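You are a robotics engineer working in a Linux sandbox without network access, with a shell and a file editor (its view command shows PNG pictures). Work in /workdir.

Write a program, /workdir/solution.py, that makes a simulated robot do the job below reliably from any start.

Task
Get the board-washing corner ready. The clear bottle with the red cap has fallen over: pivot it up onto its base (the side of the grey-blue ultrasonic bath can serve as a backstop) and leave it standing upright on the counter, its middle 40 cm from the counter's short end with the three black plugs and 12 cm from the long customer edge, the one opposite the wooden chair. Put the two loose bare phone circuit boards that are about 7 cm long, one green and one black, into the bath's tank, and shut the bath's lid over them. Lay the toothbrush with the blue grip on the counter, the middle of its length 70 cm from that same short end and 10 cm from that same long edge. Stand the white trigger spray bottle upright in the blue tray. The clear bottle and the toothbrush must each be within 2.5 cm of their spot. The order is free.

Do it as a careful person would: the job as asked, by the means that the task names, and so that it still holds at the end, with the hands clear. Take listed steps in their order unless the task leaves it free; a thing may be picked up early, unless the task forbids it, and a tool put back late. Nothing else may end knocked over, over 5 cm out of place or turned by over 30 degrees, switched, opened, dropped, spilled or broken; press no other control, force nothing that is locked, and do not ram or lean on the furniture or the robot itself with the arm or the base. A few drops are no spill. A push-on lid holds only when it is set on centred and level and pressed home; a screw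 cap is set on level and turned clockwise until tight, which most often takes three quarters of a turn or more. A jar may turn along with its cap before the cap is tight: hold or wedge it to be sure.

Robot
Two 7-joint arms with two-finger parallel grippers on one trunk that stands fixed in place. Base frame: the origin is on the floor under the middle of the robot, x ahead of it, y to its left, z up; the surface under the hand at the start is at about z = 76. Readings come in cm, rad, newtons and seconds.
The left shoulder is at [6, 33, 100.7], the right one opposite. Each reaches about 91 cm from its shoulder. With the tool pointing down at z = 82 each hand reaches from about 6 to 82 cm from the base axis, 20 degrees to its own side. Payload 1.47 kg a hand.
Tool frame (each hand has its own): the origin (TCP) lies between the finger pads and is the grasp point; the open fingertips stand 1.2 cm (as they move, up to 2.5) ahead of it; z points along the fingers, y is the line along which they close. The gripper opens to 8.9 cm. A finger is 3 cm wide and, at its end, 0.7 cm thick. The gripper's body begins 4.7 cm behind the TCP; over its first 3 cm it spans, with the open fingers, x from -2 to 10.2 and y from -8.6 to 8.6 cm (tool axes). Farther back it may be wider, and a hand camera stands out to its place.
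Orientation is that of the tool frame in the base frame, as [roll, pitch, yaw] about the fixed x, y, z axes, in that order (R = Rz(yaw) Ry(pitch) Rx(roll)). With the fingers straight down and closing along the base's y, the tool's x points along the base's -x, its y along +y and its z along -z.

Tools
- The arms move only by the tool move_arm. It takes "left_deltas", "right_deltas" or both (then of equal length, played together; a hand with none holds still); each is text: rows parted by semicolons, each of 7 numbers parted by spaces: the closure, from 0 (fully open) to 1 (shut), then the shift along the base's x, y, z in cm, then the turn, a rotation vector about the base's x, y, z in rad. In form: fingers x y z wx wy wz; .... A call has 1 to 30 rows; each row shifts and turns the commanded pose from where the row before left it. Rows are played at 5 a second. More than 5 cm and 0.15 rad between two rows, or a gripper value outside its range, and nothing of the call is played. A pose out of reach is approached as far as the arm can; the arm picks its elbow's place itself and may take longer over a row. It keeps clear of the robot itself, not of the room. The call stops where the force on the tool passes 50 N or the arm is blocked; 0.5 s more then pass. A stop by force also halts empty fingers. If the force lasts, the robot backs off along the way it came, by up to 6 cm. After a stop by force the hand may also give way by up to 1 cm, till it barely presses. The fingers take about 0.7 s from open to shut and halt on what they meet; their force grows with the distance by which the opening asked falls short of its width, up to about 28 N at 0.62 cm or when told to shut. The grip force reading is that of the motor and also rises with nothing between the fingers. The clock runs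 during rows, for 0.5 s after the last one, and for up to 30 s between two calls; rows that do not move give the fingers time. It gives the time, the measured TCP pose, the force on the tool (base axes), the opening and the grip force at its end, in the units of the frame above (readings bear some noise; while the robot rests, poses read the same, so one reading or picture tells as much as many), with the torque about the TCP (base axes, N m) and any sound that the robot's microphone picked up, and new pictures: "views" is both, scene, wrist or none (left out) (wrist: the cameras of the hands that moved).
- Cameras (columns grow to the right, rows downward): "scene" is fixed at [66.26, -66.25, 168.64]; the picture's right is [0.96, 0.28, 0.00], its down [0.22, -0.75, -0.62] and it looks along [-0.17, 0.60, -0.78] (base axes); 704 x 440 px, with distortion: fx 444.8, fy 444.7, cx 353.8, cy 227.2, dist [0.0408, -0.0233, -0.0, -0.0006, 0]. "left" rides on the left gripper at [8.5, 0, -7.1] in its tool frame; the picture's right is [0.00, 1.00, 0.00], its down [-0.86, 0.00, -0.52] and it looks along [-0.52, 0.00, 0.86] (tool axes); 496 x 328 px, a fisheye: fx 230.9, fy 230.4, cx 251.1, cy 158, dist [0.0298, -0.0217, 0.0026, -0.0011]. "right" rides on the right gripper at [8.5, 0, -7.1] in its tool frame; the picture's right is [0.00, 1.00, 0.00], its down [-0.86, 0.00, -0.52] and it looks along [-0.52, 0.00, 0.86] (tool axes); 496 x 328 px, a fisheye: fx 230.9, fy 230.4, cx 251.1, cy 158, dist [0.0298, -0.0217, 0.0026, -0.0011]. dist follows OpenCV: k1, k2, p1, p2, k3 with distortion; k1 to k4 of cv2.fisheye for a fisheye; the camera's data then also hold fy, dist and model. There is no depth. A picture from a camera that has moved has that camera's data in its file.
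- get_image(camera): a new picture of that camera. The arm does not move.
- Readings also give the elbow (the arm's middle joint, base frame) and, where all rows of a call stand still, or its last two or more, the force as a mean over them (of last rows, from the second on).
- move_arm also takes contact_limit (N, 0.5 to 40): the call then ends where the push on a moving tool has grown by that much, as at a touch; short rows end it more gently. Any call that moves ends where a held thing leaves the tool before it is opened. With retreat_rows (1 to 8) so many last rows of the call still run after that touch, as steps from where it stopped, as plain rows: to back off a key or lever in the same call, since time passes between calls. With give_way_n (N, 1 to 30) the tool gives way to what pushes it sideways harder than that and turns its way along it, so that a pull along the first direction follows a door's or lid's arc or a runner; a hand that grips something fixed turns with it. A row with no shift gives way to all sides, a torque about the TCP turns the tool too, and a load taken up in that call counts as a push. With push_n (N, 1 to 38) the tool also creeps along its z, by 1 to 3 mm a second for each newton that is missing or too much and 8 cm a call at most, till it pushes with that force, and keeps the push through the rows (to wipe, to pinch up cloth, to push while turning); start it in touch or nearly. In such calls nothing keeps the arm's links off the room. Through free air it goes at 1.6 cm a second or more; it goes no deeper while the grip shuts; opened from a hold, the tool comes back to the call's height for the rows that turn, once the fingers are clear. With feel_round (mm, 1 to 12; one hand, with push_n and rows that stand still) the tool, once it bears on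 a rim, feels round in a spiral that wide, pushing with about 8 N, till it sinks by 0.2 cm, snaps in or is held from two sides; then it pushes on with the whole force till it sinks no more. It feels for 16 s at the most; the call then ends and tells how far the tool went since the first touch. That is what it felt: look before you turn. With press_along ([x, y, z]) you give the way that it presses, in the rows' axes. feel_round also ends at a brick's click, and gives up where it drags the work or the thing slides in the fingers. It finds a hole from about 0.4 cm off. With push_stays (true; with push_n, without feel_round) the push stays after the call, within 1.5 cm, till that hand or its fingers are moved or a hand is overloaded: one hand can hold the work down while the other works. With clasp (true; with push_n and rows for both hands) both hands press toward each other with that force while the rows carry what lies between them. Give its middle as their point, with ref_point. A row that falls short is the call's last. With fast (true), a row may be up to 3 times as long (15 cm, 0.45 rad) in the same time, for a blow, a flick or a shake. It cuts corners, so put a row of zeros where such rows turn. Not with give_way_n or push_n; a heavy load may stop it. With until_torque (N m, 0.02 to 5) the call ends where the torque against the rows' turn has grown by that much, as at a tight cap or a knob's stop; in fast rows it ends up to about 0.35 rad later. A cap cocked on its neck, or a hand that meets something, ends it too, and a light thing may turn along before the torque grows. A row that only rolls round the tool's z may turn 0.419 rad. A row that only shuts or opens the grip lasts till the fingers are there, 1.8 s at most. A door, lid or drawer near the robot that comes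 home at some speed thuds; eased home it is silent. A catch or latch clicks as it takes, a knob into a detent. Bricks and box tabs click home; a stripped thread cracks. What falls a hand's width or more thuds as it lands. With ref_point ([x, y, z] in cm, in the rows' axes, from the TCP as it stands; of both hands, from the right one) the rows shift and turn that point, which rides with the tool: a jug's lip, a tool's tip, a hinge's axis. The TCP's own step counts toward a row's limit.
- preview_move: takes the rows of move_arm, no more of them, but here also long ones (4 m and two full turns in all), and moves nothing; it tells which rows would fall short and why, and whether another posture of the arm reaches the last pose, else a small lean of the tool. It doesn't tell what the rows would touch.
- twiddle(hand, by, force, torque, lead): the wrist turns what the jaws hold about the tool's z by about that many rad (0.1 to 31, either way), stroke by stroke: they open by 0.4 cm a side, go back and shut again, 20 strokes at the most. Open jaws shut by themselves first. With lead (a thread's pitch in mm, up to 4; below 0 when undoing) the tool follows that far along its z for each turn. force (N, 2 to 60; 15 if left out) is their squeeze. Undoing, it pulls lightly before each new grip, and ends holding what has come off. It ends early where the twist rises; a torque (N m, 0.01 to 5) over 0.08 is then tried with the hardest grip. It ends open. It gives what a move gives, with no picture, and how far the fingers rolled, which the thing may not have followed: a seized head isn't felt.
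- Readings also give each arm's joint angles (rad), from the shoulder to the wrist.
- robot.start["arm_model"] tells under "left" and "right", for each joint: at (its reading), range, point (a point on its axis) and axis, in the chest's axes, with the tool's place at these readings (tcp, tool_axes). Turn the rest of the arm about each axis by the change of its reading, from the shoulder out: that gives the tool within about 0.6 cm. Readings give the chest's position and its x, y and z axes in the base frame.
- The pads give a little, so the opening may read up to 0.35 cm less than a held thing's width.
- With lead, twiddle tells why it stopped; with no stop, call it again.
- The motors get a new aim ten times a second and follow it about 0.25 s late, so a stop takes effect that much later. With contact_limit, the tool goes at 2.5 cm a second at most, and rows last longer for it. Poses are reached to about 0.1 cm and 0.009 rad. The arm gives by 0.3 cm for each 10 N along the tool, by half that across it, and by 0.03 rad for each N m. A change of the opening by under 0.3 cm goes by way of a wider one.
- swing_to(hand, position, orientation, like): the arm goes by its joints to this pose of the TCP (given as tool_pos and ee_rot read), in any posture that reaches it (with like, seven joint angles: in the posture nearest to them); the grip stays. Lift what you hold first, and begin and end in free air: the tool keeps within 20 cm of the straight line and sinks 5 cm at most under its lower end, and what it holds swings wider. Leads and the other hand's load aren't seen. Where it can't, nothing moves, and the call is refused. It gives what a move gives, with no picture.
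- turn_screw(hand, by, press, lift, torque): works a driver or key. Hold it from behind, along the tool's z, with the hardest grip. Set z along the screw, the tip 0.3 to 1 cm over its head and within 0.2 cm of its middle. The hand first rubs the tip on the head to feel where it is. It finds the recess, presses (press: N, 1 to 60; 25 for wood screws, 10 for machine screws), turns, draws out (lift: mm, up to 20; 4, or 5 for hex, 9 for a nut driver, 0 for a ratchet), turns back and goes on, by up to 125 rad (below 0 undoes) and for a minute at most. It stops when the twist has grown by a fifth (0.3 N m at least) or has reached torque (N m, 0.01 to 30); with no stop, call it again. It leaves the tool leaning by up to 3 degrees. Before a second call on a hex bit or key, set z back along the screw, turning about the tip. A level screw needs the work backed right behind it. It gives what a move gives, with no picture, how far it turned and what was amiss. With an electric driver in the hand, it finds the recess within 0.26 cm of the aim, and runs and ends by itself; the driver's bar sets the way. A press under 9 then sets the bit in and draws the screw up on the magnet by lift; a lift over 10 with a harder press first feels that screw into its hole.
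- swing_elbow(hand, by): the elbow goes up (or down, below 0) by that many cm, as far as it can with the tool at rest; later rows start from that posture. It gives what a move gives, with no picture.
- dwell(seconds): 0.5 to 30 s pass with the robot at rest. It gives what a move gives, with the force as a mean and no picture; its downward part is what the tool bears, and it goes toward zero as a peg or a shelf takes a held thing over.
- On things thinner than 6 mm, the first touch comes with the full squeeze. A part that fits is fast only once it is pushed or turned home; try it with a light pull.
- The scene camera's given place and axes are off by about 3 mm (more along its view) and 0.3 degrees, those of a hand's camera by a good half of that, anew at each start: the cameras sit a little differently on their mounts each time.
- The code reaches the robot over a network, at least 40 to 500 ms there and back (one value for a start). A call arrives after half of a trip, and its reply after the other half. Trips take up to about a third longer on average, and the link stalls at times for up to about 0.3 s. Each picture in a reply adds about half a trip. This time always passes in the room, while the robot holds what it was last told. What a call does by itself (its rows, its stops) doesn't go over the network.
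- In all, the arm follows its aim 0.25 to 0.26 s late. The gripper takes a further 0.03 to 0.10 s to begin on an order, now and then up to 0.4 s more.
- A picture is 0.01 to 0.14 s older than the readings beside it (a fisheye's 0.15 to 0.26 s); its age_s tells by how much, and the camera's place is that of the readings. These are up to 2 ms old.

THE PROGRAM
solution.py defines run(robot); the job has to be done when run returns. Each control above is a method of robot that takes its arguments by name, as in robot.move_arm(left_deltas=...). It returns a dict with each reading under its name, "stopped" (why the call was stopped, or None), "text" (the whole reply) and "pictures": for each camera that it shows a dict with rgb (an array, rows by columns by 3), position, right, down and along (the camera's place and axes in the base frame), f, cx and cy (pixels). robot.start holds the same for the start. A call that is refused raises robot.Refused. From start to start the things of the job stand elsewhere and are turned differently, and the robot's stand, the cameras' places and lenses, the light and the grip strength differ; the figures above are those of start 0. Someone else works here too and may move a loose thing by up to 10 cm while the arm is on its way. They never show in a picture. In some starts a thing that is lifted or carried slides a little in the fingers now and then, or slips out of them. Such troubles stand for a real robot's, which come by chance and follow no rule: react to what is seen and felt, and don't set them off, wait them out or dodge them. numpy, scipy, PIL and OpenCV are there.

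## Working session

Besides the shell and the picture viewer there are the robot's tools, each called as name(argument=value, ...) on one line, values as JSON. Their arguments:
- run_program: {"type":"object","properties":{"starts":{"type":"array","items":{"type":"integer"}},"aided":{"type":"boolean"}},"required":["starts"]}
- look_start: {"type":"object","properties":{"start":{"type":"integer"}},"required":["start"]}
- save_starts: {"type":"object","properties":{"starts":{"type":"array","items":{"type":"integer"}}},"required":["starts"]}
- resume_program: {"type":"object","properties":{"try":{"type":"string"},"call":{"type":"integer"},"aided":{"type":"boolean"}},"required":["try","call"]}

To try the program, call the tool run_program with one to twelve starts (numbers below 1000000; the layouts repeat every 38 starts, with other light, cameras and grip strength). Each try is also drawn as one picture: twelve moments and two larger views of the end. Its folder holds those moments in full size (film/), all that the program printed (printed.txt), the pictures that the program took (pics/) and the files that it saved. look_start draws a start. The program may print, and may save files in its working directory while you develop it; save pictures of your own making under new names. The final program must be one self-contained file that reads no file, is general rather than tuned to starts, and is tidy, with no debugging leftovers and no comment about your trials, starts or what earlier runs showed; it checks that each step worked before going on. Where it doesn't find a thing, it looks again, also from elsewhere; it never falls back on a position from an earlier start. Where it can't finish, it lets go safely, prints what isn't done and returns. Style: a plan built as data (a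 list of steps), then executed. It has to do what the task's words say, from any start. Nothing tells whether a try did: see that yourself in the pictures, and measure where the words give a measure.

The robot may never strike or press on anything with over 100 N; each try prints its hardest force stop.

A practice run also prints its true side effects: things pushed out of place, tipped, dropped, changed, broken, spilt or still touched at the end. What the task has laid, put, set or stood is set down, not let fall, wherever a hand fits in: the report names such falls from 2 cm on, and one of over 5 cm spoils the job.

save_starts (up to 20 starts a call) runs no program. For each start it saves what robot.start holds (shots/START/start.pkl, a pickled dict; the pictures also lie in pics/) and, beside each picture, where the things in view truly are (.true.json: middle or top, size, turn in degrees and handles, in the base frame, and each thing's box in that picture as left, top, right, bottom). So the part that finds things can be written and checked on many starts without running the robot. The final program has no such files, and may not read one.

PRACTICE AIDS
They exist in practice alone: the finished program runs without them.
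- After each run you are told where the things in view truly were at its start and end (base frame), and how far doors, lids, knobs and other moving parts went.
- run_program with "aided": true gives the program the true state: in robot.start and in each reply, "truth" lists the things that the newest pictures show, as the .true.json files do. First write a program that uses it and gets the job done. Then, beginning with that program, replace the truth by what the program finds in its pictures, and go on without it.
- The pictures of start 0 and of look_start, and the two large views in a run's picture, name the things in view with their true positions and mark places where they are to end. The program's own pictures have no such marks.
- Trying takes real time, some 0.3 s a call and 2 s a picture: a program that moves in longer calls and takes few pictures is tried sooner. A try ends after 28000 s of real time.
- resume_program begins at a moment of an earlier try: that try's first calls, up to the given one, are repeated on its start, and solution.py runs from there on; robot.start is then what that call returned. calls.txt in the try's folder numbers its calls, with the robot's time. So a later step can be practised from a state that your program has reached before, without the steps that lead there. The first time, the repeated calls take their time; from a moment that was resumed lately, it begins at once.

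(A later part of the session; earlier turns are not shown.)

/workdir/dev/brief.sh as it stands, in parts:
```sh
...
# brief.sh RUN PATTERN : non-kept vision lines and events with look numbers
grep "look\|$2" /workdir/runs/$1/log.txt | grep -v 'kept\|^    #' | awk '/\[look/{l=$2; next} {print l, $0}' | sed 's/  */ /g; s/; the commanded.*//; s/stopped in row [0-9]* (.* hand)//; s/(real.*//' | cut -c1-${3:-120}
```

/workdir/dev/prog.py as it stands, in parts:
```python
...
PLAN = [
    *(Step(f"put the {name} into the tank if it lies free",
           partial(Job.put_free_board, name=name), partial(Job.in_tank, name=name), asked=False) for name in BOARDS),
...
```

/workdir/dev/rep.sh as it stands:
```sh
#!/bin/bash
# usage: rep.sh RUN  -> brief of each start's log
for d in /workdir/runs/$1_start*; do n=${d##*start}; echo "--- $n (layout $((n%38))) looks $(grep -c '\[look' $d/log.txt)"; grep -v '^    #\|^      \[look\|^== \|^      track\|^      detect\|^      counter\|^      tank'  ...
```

run_program(starts=[228,229,230,232,234,237,240,241,243,245,246,247], aided=true)

```text
start 228: the program ran to its end; ended at 615 s after 258 calls; force stops 0; side effects: wet board was dropped, not set down; wet board was dropped, not set down; picture: runs/034_start228/film.png
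truly, at the start (base frame, cm): bath fluid bottle middle [52.3, 18.2, 79.4], turned 92.0 degrees; customer side top [47.5, -28.0, 76.0], turned 90.0 degrees; corroded green phone board middle [44.3, 39.2, 76.1], turned -21.0 degrees; ultrasonic tank top [68.5, 20.0, 81.3], turned 90.0 degrees; corroded black phone board middle [57.5, 20.0, 76.1], turned -14.0 degrees; bath lid middle [62.2, 20.0, 91.7], turned to 100.0 degrees (shut 0.0, open 100.0); board brush middle [72.5, -15.0, 76.8], turned 82.0 degrees; alcohol spray middle [43.5, -43.8, 89.5], turned 55.0 degrees; blue parts tray top [57.0, -12.0, 76.3], turned 90.0 degrees; lid middle [43.1, 18.2, 78.9], turned 92.0 degrees; alcohol spray trigger middle [41.4, -46.8, 98.5], turned to -0.0 degrees (shut 0.0, open 20.0); ultrasonic bath middle [68.5, 17.3, 80.9], turned 90.0 degrees; ultrasonic bath plug middle [67.0, 45.9, 87.5], turned 0.0 degrees; bath start key middle [71.1, 9.3, 83.1], slid to -0.0 (shut 0.0, open 0.2); blue parts tray middle [57.0, -12.0, 76.8], turned 90.0 degrees
truly, at the end (base frame, cm): bath fluid bottle middle [47.1, 11.7, 85.9], turned -12.0 degrees; customer side top [47.5, -28.0, 76.0], turned 90.0 degrees; bath lid middle [69.0, 20.0, 86.3], turned to -0.0 degrees (shut 0.0, open 100.0); board brush middle [72.5, -15.0, 76.8], turned 82.0 degrees; alcohol spray middle [43.5, -43.8, 89.5], turned 55.0 degrees; blue parts tray top [57.0, -12.0, 76.3], turned 90.0 degrees; alcohol spray trigger middle [41.4, -46.8, 98.5], turned to -0.0 degrees (shut 0.0, open 20.0)
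truly, parts that move: bath lid turns from 0 (shut) to 100 (open) degrees: 100 at the start, -0 to 100 on the way, -0 at the end; alcohol spray trigger turns from 0 (shut) to 20 (open) degrees: -0 at the start, -0 to -0 on the way, -0 at the end; bath start key slides from 0 (shut) to 2 (open) mm: -0 at the start, -0 to -0 on the way, -0 at the end; warmer key slides from 0 (shut) to 2 (open) mm: -0 at the start, -0 to -0 on the way, -0 at the end
All steps are done.

start 229: the program ran to its end; ended at 436 s after 149 calls; force stops 0; side effects: none; picture: runs/034_start229/film.png
truly, at the start (base frame, cm): bath fluid bottle middle [57.8, 14.9, 79.2], turned 90.0 degrees; customer side top [52.5, -33.0, 76.0], turned 90.0 degrees; corroded green phone board middle [44.3, 25.6, 76.1], turned 96.0 degrees; ultrasonic tank top [73.5, 15.0, 81.3], turned 90.0 degrees; corroded black phone board middle [53.5, 34.1, 76.1], turned 156.0 degrees; bath lid middle [67.2, 15.0, 91.7], turned to 100.0 degrees (shut 0.0, open 100.0); board brush middle [77.5, -20.0, 76.8], turned 82.0 degrees; alcohol spray middle [53.8, -67.0, 89.5], turned -140.0 degrees; blue parts tray top [62.0, -17.0, 76.3], turned 90.0 degrees; lid middle [48.6, 14.9, 79.1], turned 90.0 degrees; blue parts tray middle [62.0, -17.0, 76.8], turned 90.0 degrees
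truly, at the end (base frame, cm): bath fluid bottle middle [52.1, 6.8, 85.9], turned -156.0 degrees; customer side top [52.5, -33.0, 76.0], turned 90.0 degrees; bath lid middle [74.0, 15.0, 86.3], turned to -0.0 degrees (shut 0.0, open 100.0); board brush middle [77.5, -20.0, 76.8], turned 82.0 degrees; alcohol spray middle [53.8, -67.0, 89.5], turned -140.0 degrees; blue parts tray top [62.0, -17.0, 76.3], turned 90.0 degrees; alcohol spray trigger middle [56.6, -64.7, 98.5], turned to -0.0 degrees (shut 0.0, open 20.0)
truly, parts that move: bath lid turns from 0 (shut) to 100 (open) degrees: 100 at the start, -0 to 100 on the way, -0 at the end; alcohol spray trigger turns from 0 (shut) to 20 (open) degrees: -0 at the start, -0 to -0 on the way, -0 at the end; bath start key slides from 0 (shut) to 2 (open) mm: -0 at the start, -0 to -0 on the way, -0 at the end; warmer key slides from 0 (shut) to 2 (open) mm: -0 at the start, -0 to -0 on the way, -0 at the end; fan rotor turns from 0 (shut) to 360 (open) degrees: 0 at the start, 0 to 0 on the way, 0 at the end
All steps are done.

start 230: the program ran to its end; ended at 614 s after 273 calls; force stops 0; side effects: none; picture: runs/034_start230/film.png
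truly, at the start (base frame, cm): bath fluid bottle middle [52.8, 14.9, 79.2], turned 90.0 degrees; customer side top [47.5, -33.0, 76.0], turned 90.0 degrees; corroded green phone board middle [44.9, 31.6, 76.1], turned -76.0 degrees; corroded black phone board middle [52.7, 26.3, 76.1], turned -141.0 degrees; bath lid middle [62.2, 15.0, 91.7], turned to 100.0 degrees (shut 0.0, open 100.0); board brush middle [72.5, -20.0, 76.8], turned 82.0 degrees; alcohol spray middle [46.6, -42.6, 89.5], turned -132.0 degrees; blue parts tray top [56.1, -13.3, 76.3], turned 108.0 degrees; alcohol spray trigger middle [49.0, -39.9, 98.5], turned to -0.0 degrees (shut 0.0, open 20.0); lid middle [43.6, 14.9, 79.1], turned 90.0 degrees; blue parts tray middle [56.1, -13.3, 76.8], turned 108.0 degrees
truly, at the end (base frame, cm): bath fluid bottle middle [47.5, 6.6, 85.9], turned 4.0 degrees; customer side top [47.5, -33.0, 76.0], turned 90.0 degrees; bath lid middle [69.0, 15.0, 86.3], turned to -0.0 degrees (shut 0.0, open 100.0); board brush middle [72.5, -20.0, 76.8], turned 82.0 degrees; alcohol spray middle [46.6, -42.6, 89.5], turned -132.0 degrees; blue parts tray top [56.1, -13.3, 76.3], turned 108.0 degrees; alcohol spray trigger middle [49.0, -39.9, 98.5], turned to -0.0 degrees (shut 0.0, open 20.0)
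truly, parts that move: bath lid turns from 0 (shut) to 100 (open) degrees: 100 at the start, -0 to 100 on the way, -0 at the end; alcohol spray trigger turns from 0 (shut) to 20 (open) degrees: -0 at the start, -0 to -0 on the way, -0 at the end; bath start key slides from 0 (shut) to 2 (open) mm: -0 at the start, -0 to -0 on the way, -0 at the end; warmer key slides from 0 (shut) to 2 (open) mm: -0 at the start, -0 to -0 on the way, -0 at the end
All steps are done.

start 232: the program ran to its end; ended at 601 s after 254 calls; force stops 0; side effects: none; picture: runs/034_start232/film.png
truly, at the start (base frame, cm): bath fluid bottle middle [57.8, 19.9, 79.2], turned 90.0 degrees; customer side top [52.5, -28.0, 76.0], turned 90.0 degrees; corroded green phone board middle [46.1, 39.2, 76.1], turned -139.0 degrees; ultrasonic tank top [73.5, 20.0, 81.3], turned 90.0 degrees; corroded black phone board middle [55.1, 35.7, 76.1], turned -157.0 degrees; bath lid middle [67.2, 20.0, 91.7], turned to 100.0 degrees (shut 0.0, open 100.0); board brush middle [77.5, -15.0, 76.8], turned 82.0 degrees; alcohol spray middle [45.4, -41.3, 89.5], turned 115.0 degrees; blue parts tray top [60.6, -11.5, 76.3], turned -82.0 degrees; lid middle [48.6, 19.9, 79.1], turned 90.0 degrees; alcohol spray trigger middle [47.0, -44.6, 98.5], turned to -0.0 degrees (shut 0.0, open 20.0)
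truly, at the end (base frame, cm): bath fluid bottle middle [52.2, 11.9, 85.9], turned 3.0 degrees; customer side top [52.5, -28.0, 76.0], turned 90.0 degrees; bath lid middle [74.0, 20.0, 86.3], turned to -0.0 degrees (shut 0.0, open 100.0); board brush middle [77.5, -15.0, 76.8], turned 82.0 degrees; alcohol spray middle [45.4, -41.3, 89.5], turned 115.0 degrees; blue parts tray top [60.6, -11.5, 76.3], turned -82.0 degrees; alcohol spray trigger middle [47.0, -44.6, 98.5], turned to -0.0 degrees (shut 0.0, open 20.0)
truly, parts that move: bath lid turns from 0 (shut) to 100 (open) degrees: 100 at the start, -0 to 100 on the way, -0 at the end; alcohol spray trigger turns from 0 (shut) to 20 (open) degrees: -0 at the start, -0 to -0 on the way, -0 at the end; bath start key slides from 0 (shut) to 2 (open) mm: -0 at the start, -0 to -0 on the way, -0 at the end; warmer key slides from 0 (shut) to 2 (open) mm: -0 at the start, -0 to -0 on the way, -0 at the end
All steps are done.

start 234: the program ran to its end; ended at 462 s after 165 calls; force stops 0; side effects: none; picture: runs/034_start234/film.png
truly, at the start (base frame, cm): bath fluid bottle middle [52.8, 14.9, 79.2], turned 90.0 degrees; customer side top [47.5, -33.0, 76.0], turned 90.0 degrees; corroded green phone board middle [56.8, 21.0, 76.1], turned 161.0 degrees; ultrasonic tank top [68.5, 15.0, 81.3], turned 90.0 degrees; corroded black phone board middle [54.4, 31.8, 76.1], turned 1.0 degrees; bath lid middle [62.2, 15.0, 91.7], turned to 100.0 degrees (shut 0.0, open 100.0); board brush middle [72.5, -20.0, 76.8], turned 82.0 degrees; alcohol spray middle [47.6, -72.3, 89.5], turned -165.0 degrees; blue parts tray top [57.0, -17.0, 76.3], turned 90.0 degrees; lid middle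 [43.6, 14.9, 79.1], turned 90.0 degrees; blue parts tray middle [57.0, -17.0, 76.8], turned 90.0 degrees
truly, at the end (base frame, cm): bath fluid bottle middle [47.0, 6.5, 85.9], turned 2.0 degrees; customer side top [47.5, -33.0, 76.0], turned 90.0 degrees; bath lid middle [69.0, 15.0, 86.3], turned to -0.0 degrees (shut 0.0, open 100.0); board brush middle [72.5, -20.0, 76.8], turned 82.0 degrees; alcohol spray middle [47.6, -72.3, 89.5], turned -165.0 degrees; blue parts tray top [57.0, -17.0, 76.3], turned 90.0 degrees; alcohol spray trigger middle [51.2, -71.4, 98.5], turned to -0.0 degrees (shut 0.0, open 20.0)
truly, parts that move: bath lid turns from 0 (shut) to 100 (open) degrees: 100 at the start, -0 to 100 on the way, -0 at the end; alcohol spray trigger turns from 0 (shut) to 20 (open) degrees: -0 at the start, -0 to -0 on the way, -0 at the end; bath start key slides from 0 (shut) to 2 (open) mm: -0 at the start, -0 to -0 on the way, -0 at the end; warmer key slides from 0 (shut) to 2 (open) mm: -0 at the start, -0 to -0 on the way, -0 at the end
All steps are done.

start 237: the program ran to its end; ended at 505 s after 202 calls; force stops 0; side effects: none; picture: runs/034_start237/film.png
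truly, at the start (base frame, cm): bath fluid bottle middle [52.3, 22.4, 79.2], turned 93.0 degrees; customer side top [47.5, -23.0, 76.0], turned 90.0 degrees; corroded green phone board middle [55.5, 28.6, 76.1], turned 113.0 degrees; ultrasonic tank top [68.5, 25.0, 81.3], turned 90.0 degrees; corroded black phone board middle [40.4, 44.2, 76.1], turned -63.0 degrees; bath lid middle [62.2, 25.0, 91.7], turned to 100.0 degrees (shut 0.0, open 100.0); board brush middle [72.5, -10.0, 76.8], turned 82.0 degrees; alcohol spray middle [41.7, -48.4, 89.5], turned -66.0 degrees; blue parts tray top [53.9, 1.1, 76.3], turned 91.0 degrees; lid middle [43.2, 21.9, 79.1], turned 93.0 degrees; blue parts tray middle [53.9, 1.1, 76.8], turned 91.0 degrees; black phone battery middle [66.0, -7.5, 76.3], turned 86.0 degrees; blue phone battery middle [66.5, 2.5, 76.3], turned 104.0 degrees; white phone battery middle [67.5, -15.0, 76.3], turned 98.0 degrees; alcohol spray trigger middle [40.2, -45.0, 98.5], turned to -0.0 degrees (shut 0.0, open 20.0); bath start key middle [71.1, 14.3, 83.1], slid to -0.0 (shut 0.0, open 0.2)
truly, at the end (base frame, cm): bath fluid bottle middle [47.1, 17.1, 85.9], turned 179.0 degrees; customer side top [47.5, -23.0, 76.0], turned 90.0 degrees; ultrasonic tank top [68.5, 25.0, 81.3], turned 90.0 degrees; bath lid middle [69.0, 25.0, 86.3], turned to -0.0 degrees (shut 0.0, open 100.0); board brush middle [72.5, -10.0, 76.8], turned 82.0 degrees; alcohol spray middle [41.7, -48.4, 89.5], turned -66.0 degrees; blue parts tray top [53.9, 1.1, 76.3], turned 91.0 degrees; alcohol spray trigger middle [40.2, -45.0, 98.5], turned to -0.0 degrees (shut 0.0, open 20.0)
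truly, parts that move: bath lid turns from 0 (shut) to 100 (open) degrees: 100 at the start, -0 to 100 on the way, -0 at the end; alcohol spray trigger turns from 0 (shut) to 20 (open) degrees: -0 at the start, -0 to -0 on the way, -0 at the end; bath start key slides from 0 (shut) to 2 (open) mm: -0 at the start, -0 to -0 on the way, -0 at the end; warmer key slides from 0 (shut) to 2 (open) mm: -0 at the start, -0 to -0 on the way, -0 at the end
All steps are done.

start 240: the program ran to its end; ended at 506 s after 228 calls; force stops 0; side effects: wet board was dropped, not set down; wet board was dropped, not set down; picture: runs/034_start240/film.png
truly, at the start (base frame, cm): bath fluid bottle middle [57.8, 24.9, 79.2], turned 90.0 degrees; customer side top [52.5, -23.0, 76.0], turned 90.0 degrees; corroded green phone board middle [42.5, 39.9, 76.1], turned 109.0 degrees; ultrasonic tank top [73.5, 25.0, 81.3], turned 90.0 degrees; corroded black phone board middle [62.5, 32.0, 76.1], turned -115.0 degrees; bath lid middle [67.2, 25.0, 91.7], turned to 100.0 degrees (shut 0.0, open 100.0); board brush middle [77.5, -10.0, 76.8], turned 82.0 degrees; alcohol spray middle [58.7, -50.4, 89.5], turned 90.0 degrees; blue parts tray top [62.0, -7.0, 76.3], turned 90.0 degrees; lid middle [48.6, 24.9, 79.1], turned 90.0 degrees
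truly, at the end (base frame, cm): bath fluid bottle middle [52.2, 16.8, 85.9], turned 4.0 degrees; customer side top [52.5, -23.0, 76.0], turned 90.0 degrees; ultrasonic tank top [73.5, 25.0, 81.3], turned 90.0 degrees; bath lid middle [74.0, 25.0, 86.3], turned to -0.0 degrees (shut 0.0, open 100.0); board brush middle [77.5, -10.0, 76.8], turned 82.0 degrees; alcohol spray middle [58.7, -50.4, 89.5], turned 90.0 degrees; blue parts tray top [62.0, -7.0, 76.3], turned 90.0 degrees; alcohol spray trigger middle [58.7, -54.1, 98.5], turned to -0.0 degrees (shut 0.0, open 20.0)
truly, parts that move: bath lid turns from 0 (shut) to 100 (open) degrees: 100 at the start, -0 to 100 on the way, -0 at the end; alcohol spray trigger turns from 0 (shut) to 20 (open) degrees: -0 at the start, -0 to -0 on the way, -0 at the end; bath start key slides from 0 (shut) to 2 (open) mm: -0 at the start, -0 to -0 on the way, -0 at the end; warmer key slides from 0 (shut) to 2 (open) mm: -0 at the start, -0 to -0 on the way, -0 at the end
All steps are done.

start 241: the program ran to its end; ended at 919 s after 362 calls; force stops 0; side effects: wet board was dropped, not set down; wet board was dropped, not set down; picture: runs/034_start241/film.png
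truly, at the start (base frame, cm): bath fluid bottle middle [52.8, 19.9, 79.2], turned 90.0 degrees; customer side top [47.5, -28.0, 76.0], turned 90.0 degrees; corroded green phone board middle [41.3, 31.4, 76.1], turned -75.0 degrees; ultrasonic tank top [68.5, 20.0, 81.3], turned 90.0 degrees; corroded black phone board middle [55.8, 27.3, 76.1], turned 22.0 degrees; bath lid middle [62.2, 20.0, 91.7], turned to 100.0 degrees (shut 0.0, open 100.0); board brush middle [72.5, -15.0, 76.8], turned 82.0 degrees; alcohol spray middle [55.5, -60.2, 89.5], turned -88.0 degrees; blue parts tray top [56.3, -15.7, 76.3], turned 87.0 degrees; lid middle [43.6, 19.9, 79.1], turned 90.0 degrees; ultrasonic bath middle [68.5, 17.2, 80.9], turned 90.0 degrees; bath start key middle [71.1, 9.3, 83.1], slid to -0.0 (shut 0.0, open 0.2); ultrasonic bath plug middle [67.0, 45.9, 87.5], turned 0.0 degrees; blue parts tray middle [56.3, -15.7, 76.8], turned 87.0 degrees; ultrasonic bath cord middle [67.4, 38.7, 78.0]
truly, at the end (base frame, cm): bath fluid bottle middle [47.5, 11.9, 85.9], turned 2.0 degrees; customer side top [47.5, -28.0, 76.0], turned 90.0 degrees; corroded green phone board middle [65.1, 41.6, 76.6], turned 141.0 degrees; ultrasonic tank top [68.5, 20.0, 81.3], turned 90.0 degrees; corroded black phone board middle [67.5, 18.9, 81.5], turned -93.0 degrees; bath lid middle [62.2, 20.0, 91.7], turned to 100.0 degrees (shut 0.0, open 100.0); board brush middle [72.5, -15.0, 76.8], turned 82.0 degrees; alcohol spray middle [55.5, -60.2, 89.5], turned -88.0 degrees; blue parts tray top [56.3, -15.7, 76.3], turned 87.0 degrees; alcohol spray trigger middle [55.4, -56.5, 98.5], turned to -0.0 degrees (shut 0.0, open 20.0)
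truly, parts that move: bath lid turns from 0 (shut) to 100 (open) degrees: 100 at the start, 100 to 100 on the way, 100 at the end; bath start key slides from 0 (shut) to 2 (open) mm: -0 at the start, -0 to -0 on the way, -0 at the end; alcohol spray trigger turns from 0 (shut) to 20 (open) degrees: -0 at the start, -0 to -0 on the way, -0 at the end; warmer key slides from 0 (shut) to 2 (open) mm: -0 at the start, -0 to -0 on the way, -0 at the end
Not done: put the green board into the tank; shut the lid

start 243: the program ran to its end; ended at 538 s after 222 calls; force stops 0; side effects: wet board was dropped, not set down; wet board was dropped, not set down; picture: runs/034_start243/film.png
truly, at the start (base frame, cm): bath fluid bottle middle [52.8, 24.9, 79.2], turned 90.0 degrees; customer side top [47.5, -23.0, 76.0], turned 90.0 degrees; corroded green phone board middle [41.7, 42.4, 76.1], turned 1.0 degrees; ultrasonic tank top [68.5, 25.0, 81.3], turned 90.0 degrees; corroded black phone board middle [44.3, 28.6, 76.1], turned -128.0 degrees; bath lid middle [62.2, 25.0, 91.7], turned to 100.0 degrees (shut 0.0, open 100.0); board brush middle [72.5, -10.0, 76.8], turned 82.0 degrees; alcohol spray middle [47.8, -39.0, 89.5], turned 102.0 degrees; blue parts tray top [54.9, -17.0, 76.3], turned -91.0 degrees; lid middle [43.6, 24.9, 79.1], turned 90.0 degrees; alcohol spray trigger middle [48.5, -42.6, 98.5], turned to -0.0 degrees (shut 0.0, open 20.0); blue parts tray middle [54.9, -17.0, 76.8], turned -91.0 degrees; ultrasonic bath middle [68.5, 22.3, 80.9], turned 90.0 degrees; ultrasonic bath plug middle [67.0, 50.9, 87.5], turned 0.0 degrees; bath start key middle [71.1, 14.3, 83.1], slid to -0.0 (shut 0.0, open 0.2)
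truly, at the end (base frame, cm): bath fluid bottle middle [47.1, 16.8, 85.9], turned 2.0 degrees; customer side top [47.5, -23.0, 76.0], turned 90.0 degrees; ultrasonic tank top [68.5, 25.0, 81.3], turned 90.0 degrees; bath lid middle [69.0, 25.0, 86.3], turned to -0.0 degrees (shut 0.0, open 100.0); board brush middle [72.5, -10.0, 76.8], turned 82.0 degrees; alcohol spray middle [47.8, -39.0, 89.5], turned 102.0 degrees; blue parts tray top [54.9, -17.0, 76.3], turned -91.0 degrees; alcohol spray trigger middle [48.5, -42.6, 98.5], turned to -0.0 degrees (shut 0.0, open 20.0)
truly, parts that move: bath lid turns from 0 (shut) to 100 (open) degrees: 100 at the start, -0 to 100 on the way, -0 at the end; alcohol spray trigger turns from 0 (shut) to 20 (open) degrees: -0 at the start, -0 to -0 on the way, -0 at the end; bath start key slides from 0 (shut) to 2 (open) mm: -0 at the start, -0 to -0 on the way, -0 at the end; warmer key slides from 0 (shut) to 2 (open) mm: -0 at the start, -0 to -0 on the way, -0 at the end
All steps are done.

start 245: the program ran to its end; ended at 426 s after 170 calls; force stops 0; side effects: wet board was dropped, not set down; picture: runs/034_start245/film.png
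truly, at the start (base frame, cm): bath fluid bottle middle [52.8, 19.9, 79.2], turned 90.0 degrees; customer side top [47.5, -28.0, 76.0], turned 90.0 degrees; corroded green phone board middle [38.1, 31.6, 76.1], turned 6.0 degrees; ultrasonic tank top [68.5, 20.0, 81.3], turned 90.0 degrees; corroded black phone board middle [47.8, 33.6, 76.1], turned -51.0 degrees; bath lid middle [62.2, 20.0, 91.7], turned to 100.0 degrees (shut 0.0, open 100.0); board brush middle [72.5, -15.0, 76.8], turned 82.0 degrees; alcohol spray middle [49.2, -70.7, 89.5], turned -167.0 degrees; blue parts tray top [56.2, -14.8, 76.3], turned 87.0 degrees; lid middle [43.6, 19.9, 79.1], turned 90.0 degrees; ultrasonic bath middle [68.5, 17.3, 80.9], turned 90.0 degrees; bath start key middle [71.1, 9.3, 83.1], slid to -0.0 (shut 0.0, open 0.2); ultrasonic bath plug middle [67.0, 45.9, 87.5], turned 0.0 degrees; ultrasonic bath cord middle [67.4, 38.7, 78.0]
truly, at the end (base frame, cm): bath fluid bottle middle [47.4, 11.6, 85.9], turned 1.0 degrees; customer side top [47.5, -28.0, 76.0], turned 90.0 degrees; bath lid middle [69.0, 20.0, 86.3], turned to -0.0 degrees (shut 0.0, open 100.0); board brush middle [72.5, -15.0, 76.8], turned 82.0 degrees; alcohol spray middle [49.2, -70.7, 89.5], turned -167.0 degrees; blue parts tray top [56.2, -14.8, 76.3], turned 87.0 degrees; alcohol spray trigger middle [52.7, -69.9, 98.5], turned to -0.0 degrees (shut 0.0, open 20.0)
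truly, parts that move: bath lid turns from 0 (shut) to 100 (open) degrees: 100 at the start, -0 to 100 on the way, -0 at the end; bath start key slides from 0 (shut) to 2 (open) mm: -0 at the start, -0 to -0 on the way, -0 at the end; alcohol spray trigger turns from 0 (shut) to 20 (open) degrees: -0 at the start, -0 to -0 on the way, -0 at the end; warmer key slides from 0 (shut) to 2 (open) mm: -0 at the start, -0 to -0 on the way, -0 at the end
All steps are done.

start 246: the program ran to its end; ended at 780 s after 298 calls; force stops 0; side effects: none; picture: runs/034_start246/film.png
truly, at the start (base frame, cm): bath fluid bottle middle [57.8, 19.9, 79.2], turned 90.0 degrees; customer side top [52.5, -28.0, 76.0], turned 90.0 degrees; corroded green phone board middle [51.1, 28.6, 76.1], turned 23.0 degrees; ultrasonic tank top [73.5, 20.0, 81.3], turned 90.0 degrees; corroded black phone board middle [63.9, 40.4, 76.1], turned -112.0 degrees; bath lid middle [67.2, 20.0, 91.7], turned to 100.0 degrees (shut 0.0, open 100.0); board brush middle [77.5, -15.0, 76.8], turned 82.0 degrees; alcohol spray middle [44.9, -51.0, 89.5], turned -30.0 degrees; blue parts tray top [62.0, -12.0, 76.3], turned 90.0 degrees; alcohol spray trigger middle [41.7, -49.1, 98.5], turned to -0.0 degrees (shut 0.0, open 20.0); blue parts tray middle [62.0, -12.0, 76.8], turned 90.0 degrees; lid middle [48.6, 19.9, 79.1], turned 90.0 degrees; black phone battery middle [71.0, -12.5, 76.3], turned 86.0 degrees; white phone battery middle [72.5, -20.0, 76.3], turned 98.0 degrees
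truly, at the end (base frame, cm): bath fluid bottle middle [52.1, 11.7, 85.9], turned 6.0 degrees; customer side top [52.5, -28.0, 76.0], turned 90.0 degrees; corroded green phone board middle [74.3, 20.4, 81.5], turned -88.0 degrees; ultrasonic tank top [73.5, 20.0, 81.3], turned 90.0 degrees; corroded black phone board middle [72.9, 39.5, 76.8], turned -42.0 degrees; bath lid middle [67.2, 20.0, 91.7], turned to 99.8 degrees (shut 0.0, open 100.0); board brush middle [77.5, -15.0, 76.8], turned 82.0 degrees; alcohol spray middle [44.9, -51.0, 89.5], turned -30.0 degrees; blue parts tray top [62.0, -12.0, 76.3], turned 90.0 degrees; alcohol spray trigger middle [41.7, -49.1, 98.5], turned to -0.0 degrees (shut 0.0, open 20.0)
truly, parts that move: bath lid turns from 0 (shut) to 100 (open) degrees: 100 at the start, 99.8 to 100 on the way, 99.8 at the end; alcohol spray trigger turns from 0 (shut) to 20 (open) degrees: -0 at the start, -0 to -0 on the way, -0 at the end; bath start key slides from 0 (shut) to 2 (open) mm: -0 at the start, -0 to -0 on the way, -0 at the end; warmer key slides from 0 (shut) to 2 (open) mm: -0 at the start, -0 to -0 on the way, -0 at the end
Not done: put the black board into the tank; shut the lid

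start 247: the program ran to its end; ended at 708 s after 262 calls; force stops 0; side effects: wet board was dropped, not set down; picture: runs/034_start247/film.png
truly, at the start (base frame, cm): bath fluid bottle middle [57.8, 19.9, 79.2], turned 90.0 degrees; customer side top [52.5, -28.0, 76.0], turned 90.0 degrees; corroded green phone board middle [53.9, 33.1, 76.1], turned 160.0 degrees; ultrasonic tank top [73.5, 20.0, 81.3], turned 90.0 degrees; corroded black phone board middle [43.0, 28.6, 76.1], turned -144.0 degrees; bath lid middle [67.2, 20.0, 91.7], turned to 100.0 degrees (shut 0.0, open 100.0); board brush middle [77.5, -15.0, 76.8], turned 82.0 degrees; alcohol spray middle [44.1, -39.0, 89.5], turned -61.0 degrees; blue parts tray top [60.0, -24.8, 76.3], turned -87.0 degrees; alcohol spray trigger middle [42.3, -35.8, 98.5], turned to -0.0 degrees (shut 0.0, open 20.0); lid middle [48.6, 19.9, 79.1], turned 90.0 degrees; blue parts tray middle [60.0, -24.8, 76.8], turned -87.0 degrees
truly, at the end (base frame, cm): bath fluid bottle middle [52.4, 11.9, 85.9], turned 7.0 degrees; customer side top [52.5, -28.0, 76.0], turned 90.0 degrees; bath lid middle [74.0, 20.0, 86.3], turned to -0.0 degrees (shut 0.0, open 100.0); board brush middle [77.5, -15.0, 76.8], turned 82.0 degrees; alcohol spray middle [44.1, -39.0, 89.5], turned -61.0 degrees; blue parts tray top [60.0, -24.8, 76.3], turned -87.0 degrees; alcohol spray trigger middle [42.3, -35.8, 98.5], turned to -0.0 degrees (shut 0.0, open 20.0)
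truly, parts that move: bath lid turns from 0 (shut) to 100 (open) degrees: 100 at the start, -0 to 100 on the way, -0 at the end; alcohol spray trigger turns from 0 (shut) to 20 (open) degrees: -0 at the start, -0 to -0 on the way, -0 at the end; bath start key slides from 0 (shut) to 2 (open) mm: -0 at the start, -0 to -0 on the way, -0 at the end; warmer key slides from 0 (shut) to 2 (open) mm: -0 at the start, -0 to -0 on the way, -0 at the end
All steps are done.
```

```bash
cd /workdir; dev/rep.sh 034 | cut -c1-130 | sed 's/put the //; s/into the tank//; s/if it lies free/(free)/'; grep -h "tank\b" runs/011_start58/printed.txt | head
```

```text
--- 228 (layout 0) looks 46
  INJECT green board at 45.0 of 54.5 (lift 22.5)
green board  (free): the left arm injected: the held thing left the tool
green board  (free): no free way to handle the green board was found
black board  (free): the black board is not in sight yet
  INJECT green board at 6.2 of 10.2 (lift 0.9)
green board : the left arm injected: the held thing left the tool
green board : the left arm : the held thing left the tool
green board : the green board has fallen into the tank
  INJECT black board at 32.3 of 41.2 (lift 22.5)
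black board : the left arm : the held thing left the tool
  INJECT black board at 3.0 of 9.9 (lift 0.9)
black board : the left arm injected: the held thing left the tool
All steps are done.
--- 229 (layout 1) looks 29
  INJECT green board at 44.8 of 53.9 (lift 22.5)
green board  (free): the left arm injected: the held thing left the tool
  INJECT black board at 46.4 of 50.8 (lift 22.5)
black board  (free): the left arm injected: the held thing left the tool
black board  (free): the black board has fallen into the tank
All steps are done.
--- 230 (layout 2) looks 46
  INJECT green board at 39.6 of 51.5 (lift 22.5)
green board  (free): the left arm injected: the held thing left the tool
green board  (free): no free way to handle the green board was found
  INJECT black board at 39.2 of 45.3 (lift 22.5)
black board  (free): the left arm : the held thing left the tool
black board  (free): the left arm : the held thing left the tool
black board  (free): the left arm : the held thing left the tool
black board  (free): the left arm : the held thing left the tool
  INJECT green board at 1.1 of 20.4 (lift 0.9)
green board : the left arm injected: the held thing left the tool
green board : the green board slipped from the fingers
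green board : the green board has fallen into the tank
All steps are done.
--- 232 (layout 4) looks 47
  INJECT green board at 47.0 of 56.2 (lift 22.5)
green board  (free): the left arm injected: the held thing left the tool
green board  (free): no free way to handle the green board was found
  INJECT black board at 37.3 of 48.2 (lift 22.5)
black board  (free): the left arm : the held thing left the tool
black board  (free): the fingers did not get hold of the black board
black board  (free): the black board slipped from the fingers
black board  (free): the black board has fallen into the tank
green board : the left arm : the held thing left the tool
All steps are done.
--- 234 (layout 6) looks 32
green board  (free): no free way to handle the green board was found
  INJECT black board at 34.2 of 45.0 (lift 22.5)
black board  (free): the left arm injected: the held thing left the tool
black board  (free): no free way to handle the black board was found
  INJECT green board at 37.6 of 43.1 (lift 22.5)
green board : the left arm injected: the held thing left the tool
green board : the green board has fallen into the tank
All steps are done.
      1       detect black board m0.04 sh0.97 d0.80 [58.8 26.2 76. ] 124 err [-0.9  1.   0. ] 180 BAD 2.9s
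--- 237 (layout 9) looks 38
green board  (free): no free way to handle the green board was found
  INJECT black board at 54.0 of 57.0 (lift 22.5)
black board  (free): the left arm injected: the held thing left the tool
black board  (free): the black board has fallen into the tank
  INJECT green board at 2.7 of 11.4 (lift 0.9)
green board : the left arm injected: the held thing left the tool
  INJECT green board at 27.4 of 36.4 (lift 22.5)
green board : the left arm injected: the held thing left the tool
All steps are done.
--- 240 (layout 12) looks 36
  INJECT green board at 51.2 of 57.7 (lift 22.5)
green board  (free): the left arm injected: the held thing left the tool
green board  (free): the left arm : the held thing left the tool
black board  (free): no free way to handle the black board was found
  INJECT black board at 6.1 of 10.4 (lift 0.7)
black board : the left arm injected: the held thing left the tool
  INJECT black board at 41.9 of 45.5 (lift 22.5)
black board : the left arm : the held thing left the tool
shut the lid: a board is still outside the tank
All steps are done.
--- 241 (layout 13) looks 106
  INJECT green board at 45.7 of 52.5 (lift 22.5)
green board  (free): the left arm injected: the held thing left the tool
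green board  (free): the green board is not to be seen
  INJECT black board at 27.9 of 38.0 (lift 22.5)
black board  (free): the left arm injected: the held thing left the tool
black board  (free): the left arm : the held thing left the tool
black board  (free): the black board has fallen into the tank
green board : the green board is not to be seen
shut the lid: a board is still outside the tank
green board  (free): the green board is not to be seen
green board : the green board is not to be seen
shut the lid: a board is still outside the tank
green board  (free): the green board is not to be seen
green board : the green board is not to be seen
shut the lid: a board is still outside the tank
Not done: green board ; shut the lid
--- 243 (layout 15) looks 35
  INJECT green board at 46.7 of 55.5 (lift 22.5)
green board  (free): the left arm injected: the held thing left the tool
green board  (free): no free way to handle the green board was found
black board  (free): no free way to handle the black board was found
  INJECT green board at 4.8 of 11.1 (lift 0.9)
green board : the left arm injected: the held thing left the tool
  INJECT black board at 38.7 of 47.4 (lift 22.5)
black board : the left arm injected: the held thing left the tool
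  INJECT black board at 10.4 of 15.8 (lift 0.7)
black board : the left arm injected: the held thing left the tool
All steps are done.
--- 245 (layout 17) looks 32
  INJECT green board at 49.0 of 55.6 (lift 22.5)
green board  (free): the left arm injected: the held thing left the tool
black board  (free): the fingers did not get hold of the black board
  INJECT black board at 53.3 of 56.3 (lift 22.5)
black board  (free): the left arm injected: the held thing left the tool
black board  (free): the black board has fallen into the tank
All steps are done.
--- 246 (layout 18) looks 80
green board  (free): the fingers did not get hold of the green board
  INJECT green board at 38.5 of 40.7 (lift 22.5)
green board  (free): the left arm : the held thing left the tool
green board  (free): no free way to handle the green board was found
black board  (free): no free way to handle the black board was found
  INJECT black board at 6.2 of 8.3 (lift 0.9)
black board : the left arm injected: the held thing left the tool
  INJECT black board at 35.6 of 45.7 (lift 22.5)
black board : the left arm injected: the held thing left the tool
black board : the black board is not to be seen
shut the lid: a board is still outside the tank
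black board  (free): the black board is not to be seen
black board : the black board is not to be seen
shut the lid: a board is still outside the tank
black board  (free): the black board is not to be seen
black board : the black board is not to be seen
shut the lid: a board is still outside the tank
Not done: black board ; shut the lid
--- 247 (layout 19) looks 39
  INJECT green board at 40.2 of 46.9 (lift 22.5)
green board  (free): the left arm injected: the held thing left the tool
green board  (free): no free way to handle the green board was found
  INJECT black board at 51.0 of 54.9 (lift 22.5)
black board  (free): the left arm : the held thing left the tool
green board : the left arm : the held thing left the tool
  INJECT green board at 2.1 of 9.1 (lift 0.9)
green board : the left arm injected: the held thing left the tool
green board : the left arm : the held thing left the tool
shut the lid: a board is still outside the tank
green board  (free): the left arm : the held thing left the tool
green board  (free): the left arm : the held thing left the tool
All steps are done.
      1       track green board m0.06 sh0.96 d0.45 [53.28 25.6  76.  ] 19 err [-0.32  0.7   0.  ] 25 BAD 0.7s
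put the green board into the tank if it lies free: no free way to handle the green board was found
put the black board into the tank if it lies free: the left arm stopped in row 17 (left hand): the held thing left the tool; the commanded pose is now the measured one
put the black board into the tank if it lies free: no free way to handle the black board was found
```

```bash
cd /workdir; grep -v "track\|look\|detect\|preview" runs/034_start245/log.txt | sed 's/q \[[^]]*\]//; s/; the commanded.*//' | cut -c1-140 | sed -n 10,95p; cat runs/034_start245/printed.txt
```

```text
    #8 mo r t48 [50.68, -12.69, 114.03] F [0.14, 0.11, -0.06]  w 8.88 lim   
    #9 mo r t55 [40.56, -48.3, 114.03] F [0.5, -0.4, -0.7]  w 8.88 lim   
    #10 mo r t56 [40.57, -48.26, 114.02] F [-0.1, 0.05, 0.13]  w 8.88 lim   
== put the green board into the tank if it lies free (real 150 s)
    #11 sw r t59 [25.96, -60.03, 117.98] F [0.1, 0.7, 0.2]  w 8.88 lim   
    #12 sw l t62 [38.61, 30.92, 114.03] F [-0.3, 0.0, -0.3]  w 8.9 lim   
    #13 mo l t63 [38.6, 30.93, 114.04] F [-0.22, 0.34, -0.2]  w 8.6 lim   
    #14 mo l t66 [38.61, 30.87, 86.3] F [0.1, -0.3, -0.4]  w 8.6 lim   
    #15 mo l t66 [38.63, 30.87, 86.33] F [-0.31, 0.18, -0.01]  w 8.6 lim   
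    #17 mo l t70 [38.14, 30.86, 86.38] F [0.6, 0.0, -0.3]  w 8.6 lim   
    #18 mo l t74 [38.27, 31.63, 78.59] F [0.7, 0.5, 0.0]  w 8.6 lim 3  
    #19 mo l t77 [38.01, 31.82, 77.51] F [-0.9, -0.2, 2.4]  w 8.6 lim 3 TOUCH 
    #20 mo l t79 [38.14, 31.73, 78.01] F [1.23, 0.92, 3.99]  w 7.17 lim   
  INJECT green board at 49.0 of 55.6 (lift 22.5)
    #21 mo l t84 [37.99, 31.85, 100.18] F [0.5, -0.1, -0.4]  w 7.17 lim   
    #22 mo l t88 [65.52, 21.62, 101.31] F [0.4, 0.6, -0.5]  w 7.62 lim   
    #23 mo l t89 [65.51, 21.57, 101.34] F [0.13, -0.17, 0.14]  w 6.03 lim   
    #24 mo l t91 [65.51, 21.57, 101.33] F [0.01, 0.12, -0.13]  w 6.03 lim   
    #25 mo l t92 [65.51, 21.57, 101.33] F [0.05, 0.26, -0.09]  w 8.6 lim   
    #26 mo l t94 [65.41, 21.63, 106.29] F [-0.1, 0.0, 0.3]  w 8.6 lim   
put the green board into the tank if it lies free: the left arm injected: the held thing left the tool
== put the green board into the tank if it lies free (real 214 s)
    #27 mo l t95 [65.4, 21.63, 106.3] F [-0.26, 0.08, 0.13]  w 8.87 lim   
    #28 mo l t96 [61.27, 21.57, 114.09] F [-0.3, -0.2, 0.3]  w 8.87 lim   
    #29 mo l t98 [61.28, 21.59, 114.09] F [-0.01, -0.13, 0.34]  w 8.87 lim   
    #30 sw l t105 [53.12, 26.99, 113.99] F [-0.7, -0.8, 0.3]  w 8.87 lim   
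    #31 mo l t106 [53.11, 26.99, 114.0] F [0.08, -0.22, 0.15]  w 8.61 lim   
    #32 mo l t108 [53.04, 26.77, 86.5] F [-0.3, 0.9, 0.3]  w 8.61 lim   
    #33 mo l t109 [53.04, 26.76, 86.52] F [0.12, 0.18, 0.18]  w 8.61 lim   
    #35 mo l t113 [52.88, 27.22, 86.4] F [-0.8, 0.2, 0.3]  w 8.61 lim   
    #36 mo l t117 [53.15, 26.02, 78.34] F [-0.1, 0.8, 0.1]  w 8.61 lim 3  
    #37 mo l t118 [53.03, 26.12, 77.5] F [0.2, -0.5, 0.3]  w 8.61 lim 3 TOUCH 
    #38 mo l t121 [53.02, 26.14, 78.01] F [0.63, -0.43, 2.95]  w 7.23 lim   
    #39 mo l t126 [52.98, 25.93, 100.45] F [-0.6, -0.3, -0.5]  w 7.23 lim   
    #40 mo l t130 [69.15, 20.07, 101.28] F [0.2, 0.1, 0.1]  w 7.23 lim   
    #41 mo l t131 [69.14, 20.08, 101.27] F [0.39, -0.3, -0.24]  w 7.23 lim   
    #42 mo l t140 [68.96, 19.93, 83.69] F [0.3, -0.1, 0.1]  w 7.23 lim 3.5  
    #43 mo l t141 [68.95, 19.95, 83.44] F [0.0, 0.0, 0.1]  w 7.23 lim 3.5 TOUCH 
    #44 mo l t142 [68.95, 19.95, 83.44] F [0.16, -0.05, 0.0]  w 8.48 lim   
    #45 mo l t146 [69.02, 19.96, 101.51] F [-0.6, -0.1, -0.7]  w 8.48 lim   
    #46 mo l t146 [69.03, 19.95, 101.52] F [-0.11, -0.3, 0.17]  w 8.48 lim   
== put the black board into the tank if it lies free (real 330 s)
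    #47 mo l t150 [56.94, 22.37, 113.91] F [0.3, 1.3, 0.0]  w 8.5 lim   
    #48 sw l t153 [48.58, 34.09, 113.96] F [0.2, -0.5, -0.8]  w 8.48 lim   
    #49 mo l t156 [48.56, 34.14, 86.48] F [-0.1, 0.6, 0.2]  w 8.48 lim   
    #50 mo l t156 [48.63, 34.2, 86.48] F [-0.06, -0.22, 0.12]  w 8.48 lim   
    #52 mo l t159 [48.7, 34.08, 86.35] F [-0.1, 0.2, -0.5]  w 8.48 lim   
    #53 mo l t163 [48.74, 34.05, 78.25] F [0.2, 0.5, -0.9]  w 8.48 lim 3  
    #54 mo l t165 [48.75, 34.13, 77.4] F [0.1, 0.6, -0.1]  w 8.5 lim 3 TOUCH 
    #55 mo l t167 [48.88, 34.09, 78.1] F [-2.56, -0.06, 10.09]  w 6.1 lim   
    #56 mo l t169 [48.86, 34.07, 78.13] F [-0.03, -0.27, 0.41]  w 8.53 lim   
    #57 mo l t171 [48.66, 34.06, 85.91] F [0.0, -0.2, -0.4]  w 8.53 lim   
put the black board into the tank if it lies free: the fingers did not get hold of the black board
== put the black board into the tank if it lies free (real 372 s)
    #58 mo l t174 [48.48, 34.33, 114.22] F [0.6, -0.1, 0.6]  w 8.53 lim   
    #59 sw l t178 [47.89, 33.47, 114.03] F [0.4, 0.3, 0.4]  w 8.53 lim   
    #60 mo l t181 [47.75, 33.44, 86.37] F [-0.3, -0.7, 0.6]  w 8.53 lim   
    #61 mo l t182 [47.75, 33.45, 86.4] F [0.04, 0.29, -0.09]  w 8.53 lim   
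    #62 mo l t189 [48.01, 33.39, 114.01] F [0.6, 0.2, -1.0]  w 8.53 lim   
    #63 sw l t191 [39.43, 32.06, 113.96] F [0.4, -0.6, 0.0]  w 8.53 lim   
    #64 mo l t194 [39.51, 32.1, 86.51] F [-0.5, 0.3, 0.8]  w 8.53 lim   
    #65 mo l t195 [39.51, 32.09, 86.53] F [0.18, -0.07, 0.02]  w 8.53 lim   
    #67 mo l t198 [39.34, 31.96, 86.43] F [-0.1, 0.0, -0.4]  w 8.53 lim   
    #68 mo l t202 [38.7, 30.82, 78.55] F [0.2, 0.1, 0.1]  w 8.53 lim 3  
    #69 mo l t204 [38.78, 30.92, 77.55] F [0.8, 1.1, -0.6]  w 8.53 lim 3 TOUCH 
    #70 mo l t206 [38.81, 30.95, 78.01] F [0.76, -0.73, 3.27]  w 7.21 lim   
  INJECT black board at 53.3 of 56.3 (lift 22.5)
    #71 mo l t211 [38.78, 30.89, 100.42] F [-1.3, 0.6, 0.2]  w 7.21 lim   
    #72 mo l t216 [70.77, 20.22, 101.2] F [1.4, -0.5, 0.3]  w 7.69 lim   ['heard: thud']
    #73 mo l t217 [70.76, 20.21, 101.22] F [0.0, 0.24, 0.16]  w 5.99 lim   
    #74 mo l t219 [70.76, 20.21, 101.22] F [0.03, 0.02, 0.05]  w 5.99 lim   
    #75 mo l t220 [70.76, 20.21, 101.22] F [-0.06, 0.12, 0.01]  w 8.48 lim   
    #76 mo l t222 [70.75, 20.15, 106.33] F [0.4, 0.3, -1.0]  w 8.48 lim   
put the black board into the tank if it lies free: the left arm injected: the held thing left the tool
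== put the black board into the tank if it lies free (real 461 s)
    #77 mo l t223 [70.75, 20.15, 106.32] F [0.03, -0.15, 0.11]  w 8.88 lim   
    #78 mo l t225 [64.16, 20.18, 114.06] F [-0.6, -0.8, 0.7]  w 8.88 lim   
    #79 mo l t226 [64.17, 20.16, 114.05] F [-0.24, -0.05, 0.12]  w 8.88 lim   
    #80 mo l t230 [62.68, 17.59, 113.99] F [0.2, -1.0, 0.5]  w 8.88 lim   
    #81 mo l t231 [62.69, 17.63, 113.99] F [-0.28, -0.2, 0.01]  w 8.88 lim   
    #82 mo l t237 [52.52, 35.59, 114.01] F [-0.2, 0.1, 0.4]  w 8.88 lim   
    #83 mo l t238 [52.53, 35.55, 113.99] F [0.15, -0.08, -0.11]  w 8.88 lim   
    #84 mo l t242 [44.63, 31.67, 113.88] F [-0.7, 0.8, -0.6]  w 8.88 lim   
    #85 mo l t243 [44.64, 31.68, 113.85] F [-0.15, 0.2, -0.05]  w 8.88 lim   
    #86 mo l t248 [38.68, 19.53, 113.9] F [-0.4, -1.0, 0.1]  w 8.88 lim   
    #87 mo l t249 [38.69, 19.57, 113.9] F [0.11, -0.29, -0.06]  w 8.88 lim   
All steps are done.
```

```bash
cd /workdir; grep -B5 "left the tool" runs/034_start230/log.txt | grep -v "track\|look\|detect\|preview" | sed 's/q \[[^]]*\]//; s/; the commanded.*//' | cut -c1-160 | head -70
```

```text
    #19 mo l t86 [61.29, 20.67, 100.8] F [-0.1, -0.6, -0.3]  w 7.72 lim   ['heard: thud']
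    #20 mo l t88 [61.22, 20.73, 100.74] F [0.04, 0.12, 0.07]  w 6.0 lim   
    #21 mo l t89 [61.22, 20.73, 100.73] F [-0.1, -0.03, -0.04]  w 6.0 lim   
    #22 mo l t91 [61.22, 20.73, 100.73] F [0.04, 0.05, 0.1]  w 8.52 lim   
    #23 mo l t92 [61.26, 20.71, 105.83] F [-0.3, 0.0, 0.2]  w 8.52 lim   
put the green board into the tank if it lies free: the left arm injected: the held thing left the tool
--
    #32 mo l t109 [52.06, 26.85, 86.42] F [-0.2, 0.8, 0.1]  w 8.6 lim   
    #33 mo l t113 [51.3, 27.57, 78.64] F [-1.2, 0.2, -0.6]  w 8.6 lim 3  
    #34 mo l t115 [51.41, 27.7, 77.51] F [0.0, -0.6, 0.5]  w 8.6 lim 3 TOUCH 
    #35 mo l t117 [51.48, 27.59, 78.0] F [0.05, -0.31, 4.2]  w 7.22 lim   
  INJECT black board at 39.2 of 45.3 (lift 22.5)
    #36 mo l t121 [51.34, 27.64, 90.9] F [-1.1, -0.5, 0.9]  w 6.02 lim  stopped in row 15 (left hand): the held thing left the tool
    #37 mo l t122 [51.29, 27.63, 90.78] F [0.08, -0.04, 0.03]  w 6.02 lim   
    #38 mo l t124 [51.29, 27.63, 90.78] F [-0.25, -0.04, -0.05]  w 8.52 lim   
    #39 mo l t125 [51.21, 27.52, 95.87] F [-0.7, -0.5, -0.6]  w 8.52 lim   
put the black board into the tank if it lies free: the left arm stopped in row 15 (left hand): the held thing left the tool
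--
    #47 mo l t145 [49.86, 25.58, 86.4] F [0.2, -0.4, -0.5]  w 8.6 lim   
    #48 mo l t149 [49.13, 26.68, 78.45] F [-0.9, 0.1, -0.1]  w 8.6 lim 3  
    #49 mo l t151 [49.32, 26.61, 77.54] F [0.6, 0.3, 1.3]  w 8.6 lim 3 TOUCH 
    #50 mo l t153 [49.39, 26.51, 78.01] F [-1.04, 0.52, 4.97]  w 7.22 lim   
    #51 mo l t156 [49.22, 26.63, 90.84] F [-0.9, 0.1, 0.5]  w 6.22 lim  stopped in row 15 (left hand): the held thing left the tool
    #52 mo l t158 [49.26, 26.58, 90.83] F [-0.05, -0.2, -0.17]  w 5.95 lim   
    #53 mo l t159 [49.25, 26.58, 90.83] F [-0.31, 0.1, 0.04]  w 8.55 lim   
    #54 mo l t161 [49.2, 26.65, 95.75] F [0.1, 0.5, -0.5]  w 8.55 lim   
put the black board into the tank if it lies free: the left arm stopped in row 15 (left hand): the held thing left the tool
--
    #62 mo l t178 [48.16, 23.05, 86.46] F [0.7, 0.3, -0.5]  w 8.55 lim   
    #63 mo l t182 [48.2, 23.14, 78.27] F [-0.3, -0.6, -0.5]  w 8.55 lim 3  
    #64 mo l t184 [48.12, 23.07, 77.39] F [-1.0, 0.6, 0.7]  w 8.55 lim 3 TOUCH 
    #65 mo l t186 [48.26, 23.05, 77.85] F [-0.74, 0.5, 3.14]  w 7.21 lim   
    #66 mo l t190 [48.03, 23.02, 90.91] F [-0.4, 0.0, 0.0]  w 5.89 lim  stopped in row 15 (left hand): the held thing left the tool
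    #67 mo l t191 [48.04, 23.03, 90.87] F [-0.17, -0.2, 0.01]  w 5.98 lim   
    #68 mo l t192 [48.04, 23.02, 90.87] F [0.19, -0.16, -0.1]  w 8.58 lim   
    #69 mo l t194 [47.99, 23.05, 95.88] F [0.1, -0.4, 0.3]  w 8.58 lim   
put the black board into the tank if it lies free: the left arm stopped in row 15 (left hand): the held thing left the tool
--
    #77 mo l t209 [48.14, 22.71, 86.42] F [0.3, 0.7, 0.1]  w 8.53 lim   
    #78 mo l t213 [48.12, 22.87, 78.25] F [-0.2, 0.3, 0.2]  w 8.53 lim 3  
    #79 mo l t215 [48.08, 22.78, 77.34] F [0.3, 0.3, 0.2]  w 8.64 lim 3 TOUCH 
    #80 mo l t217 [48.09, 22.78, 77.84] F [-1.37, 0.26, 5.27]  w 7.21 lim   
    #81 mo l t222 [48.15, 22.71, 94.69] F [-0.2, 1.1, 0.6]  w 6.43 lim  stopped in row 19 (left hand): the held thing left the tool
    #82 mo l t224 [48.08, 22.71, 94.57] F [-0.05, -0.02, 0.11]  w 6.04 lim   
    #83 mo l t225 [48.08, 22.71, 94.57] F [0.22, 0.08, 0.04]  w 8.52 lim   
    #84 mo l t226 [48.01, 22.74, 99.59] F [0.1, -0.6, 0.0]  w 8.52 lim   
put the black board into the tank if it lies free: the left arm stopped in row 19 (left hand): the held thing left the tool
--
    #151 mo l t343 [52.94, 30.92, 79.57] F [0.2, -0.7, -0.3]  w 4.77 lim   
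    #152 mo l t344 [52.96, 30.95, 79.55] F [0.04, 0.2, -0.04]  w 3.17 lim   
    #153 mo l t346 [52.96, 30.95, 79.55] F [-0.17, -0.09, 0.07]  w 3.17 lim   
    #154 mo l t347 [52.96, 30.95, 79.55] F [-0.18, -0.04, -0.05]  w 6.01 lim   
    #155 mo l t349 [52.98, 30.85, 84.7] F [0.2, -0.1, -0.3]  w 6.01 lim   
put the green board into the tank: the left arm injected: the held thing left the tool
```

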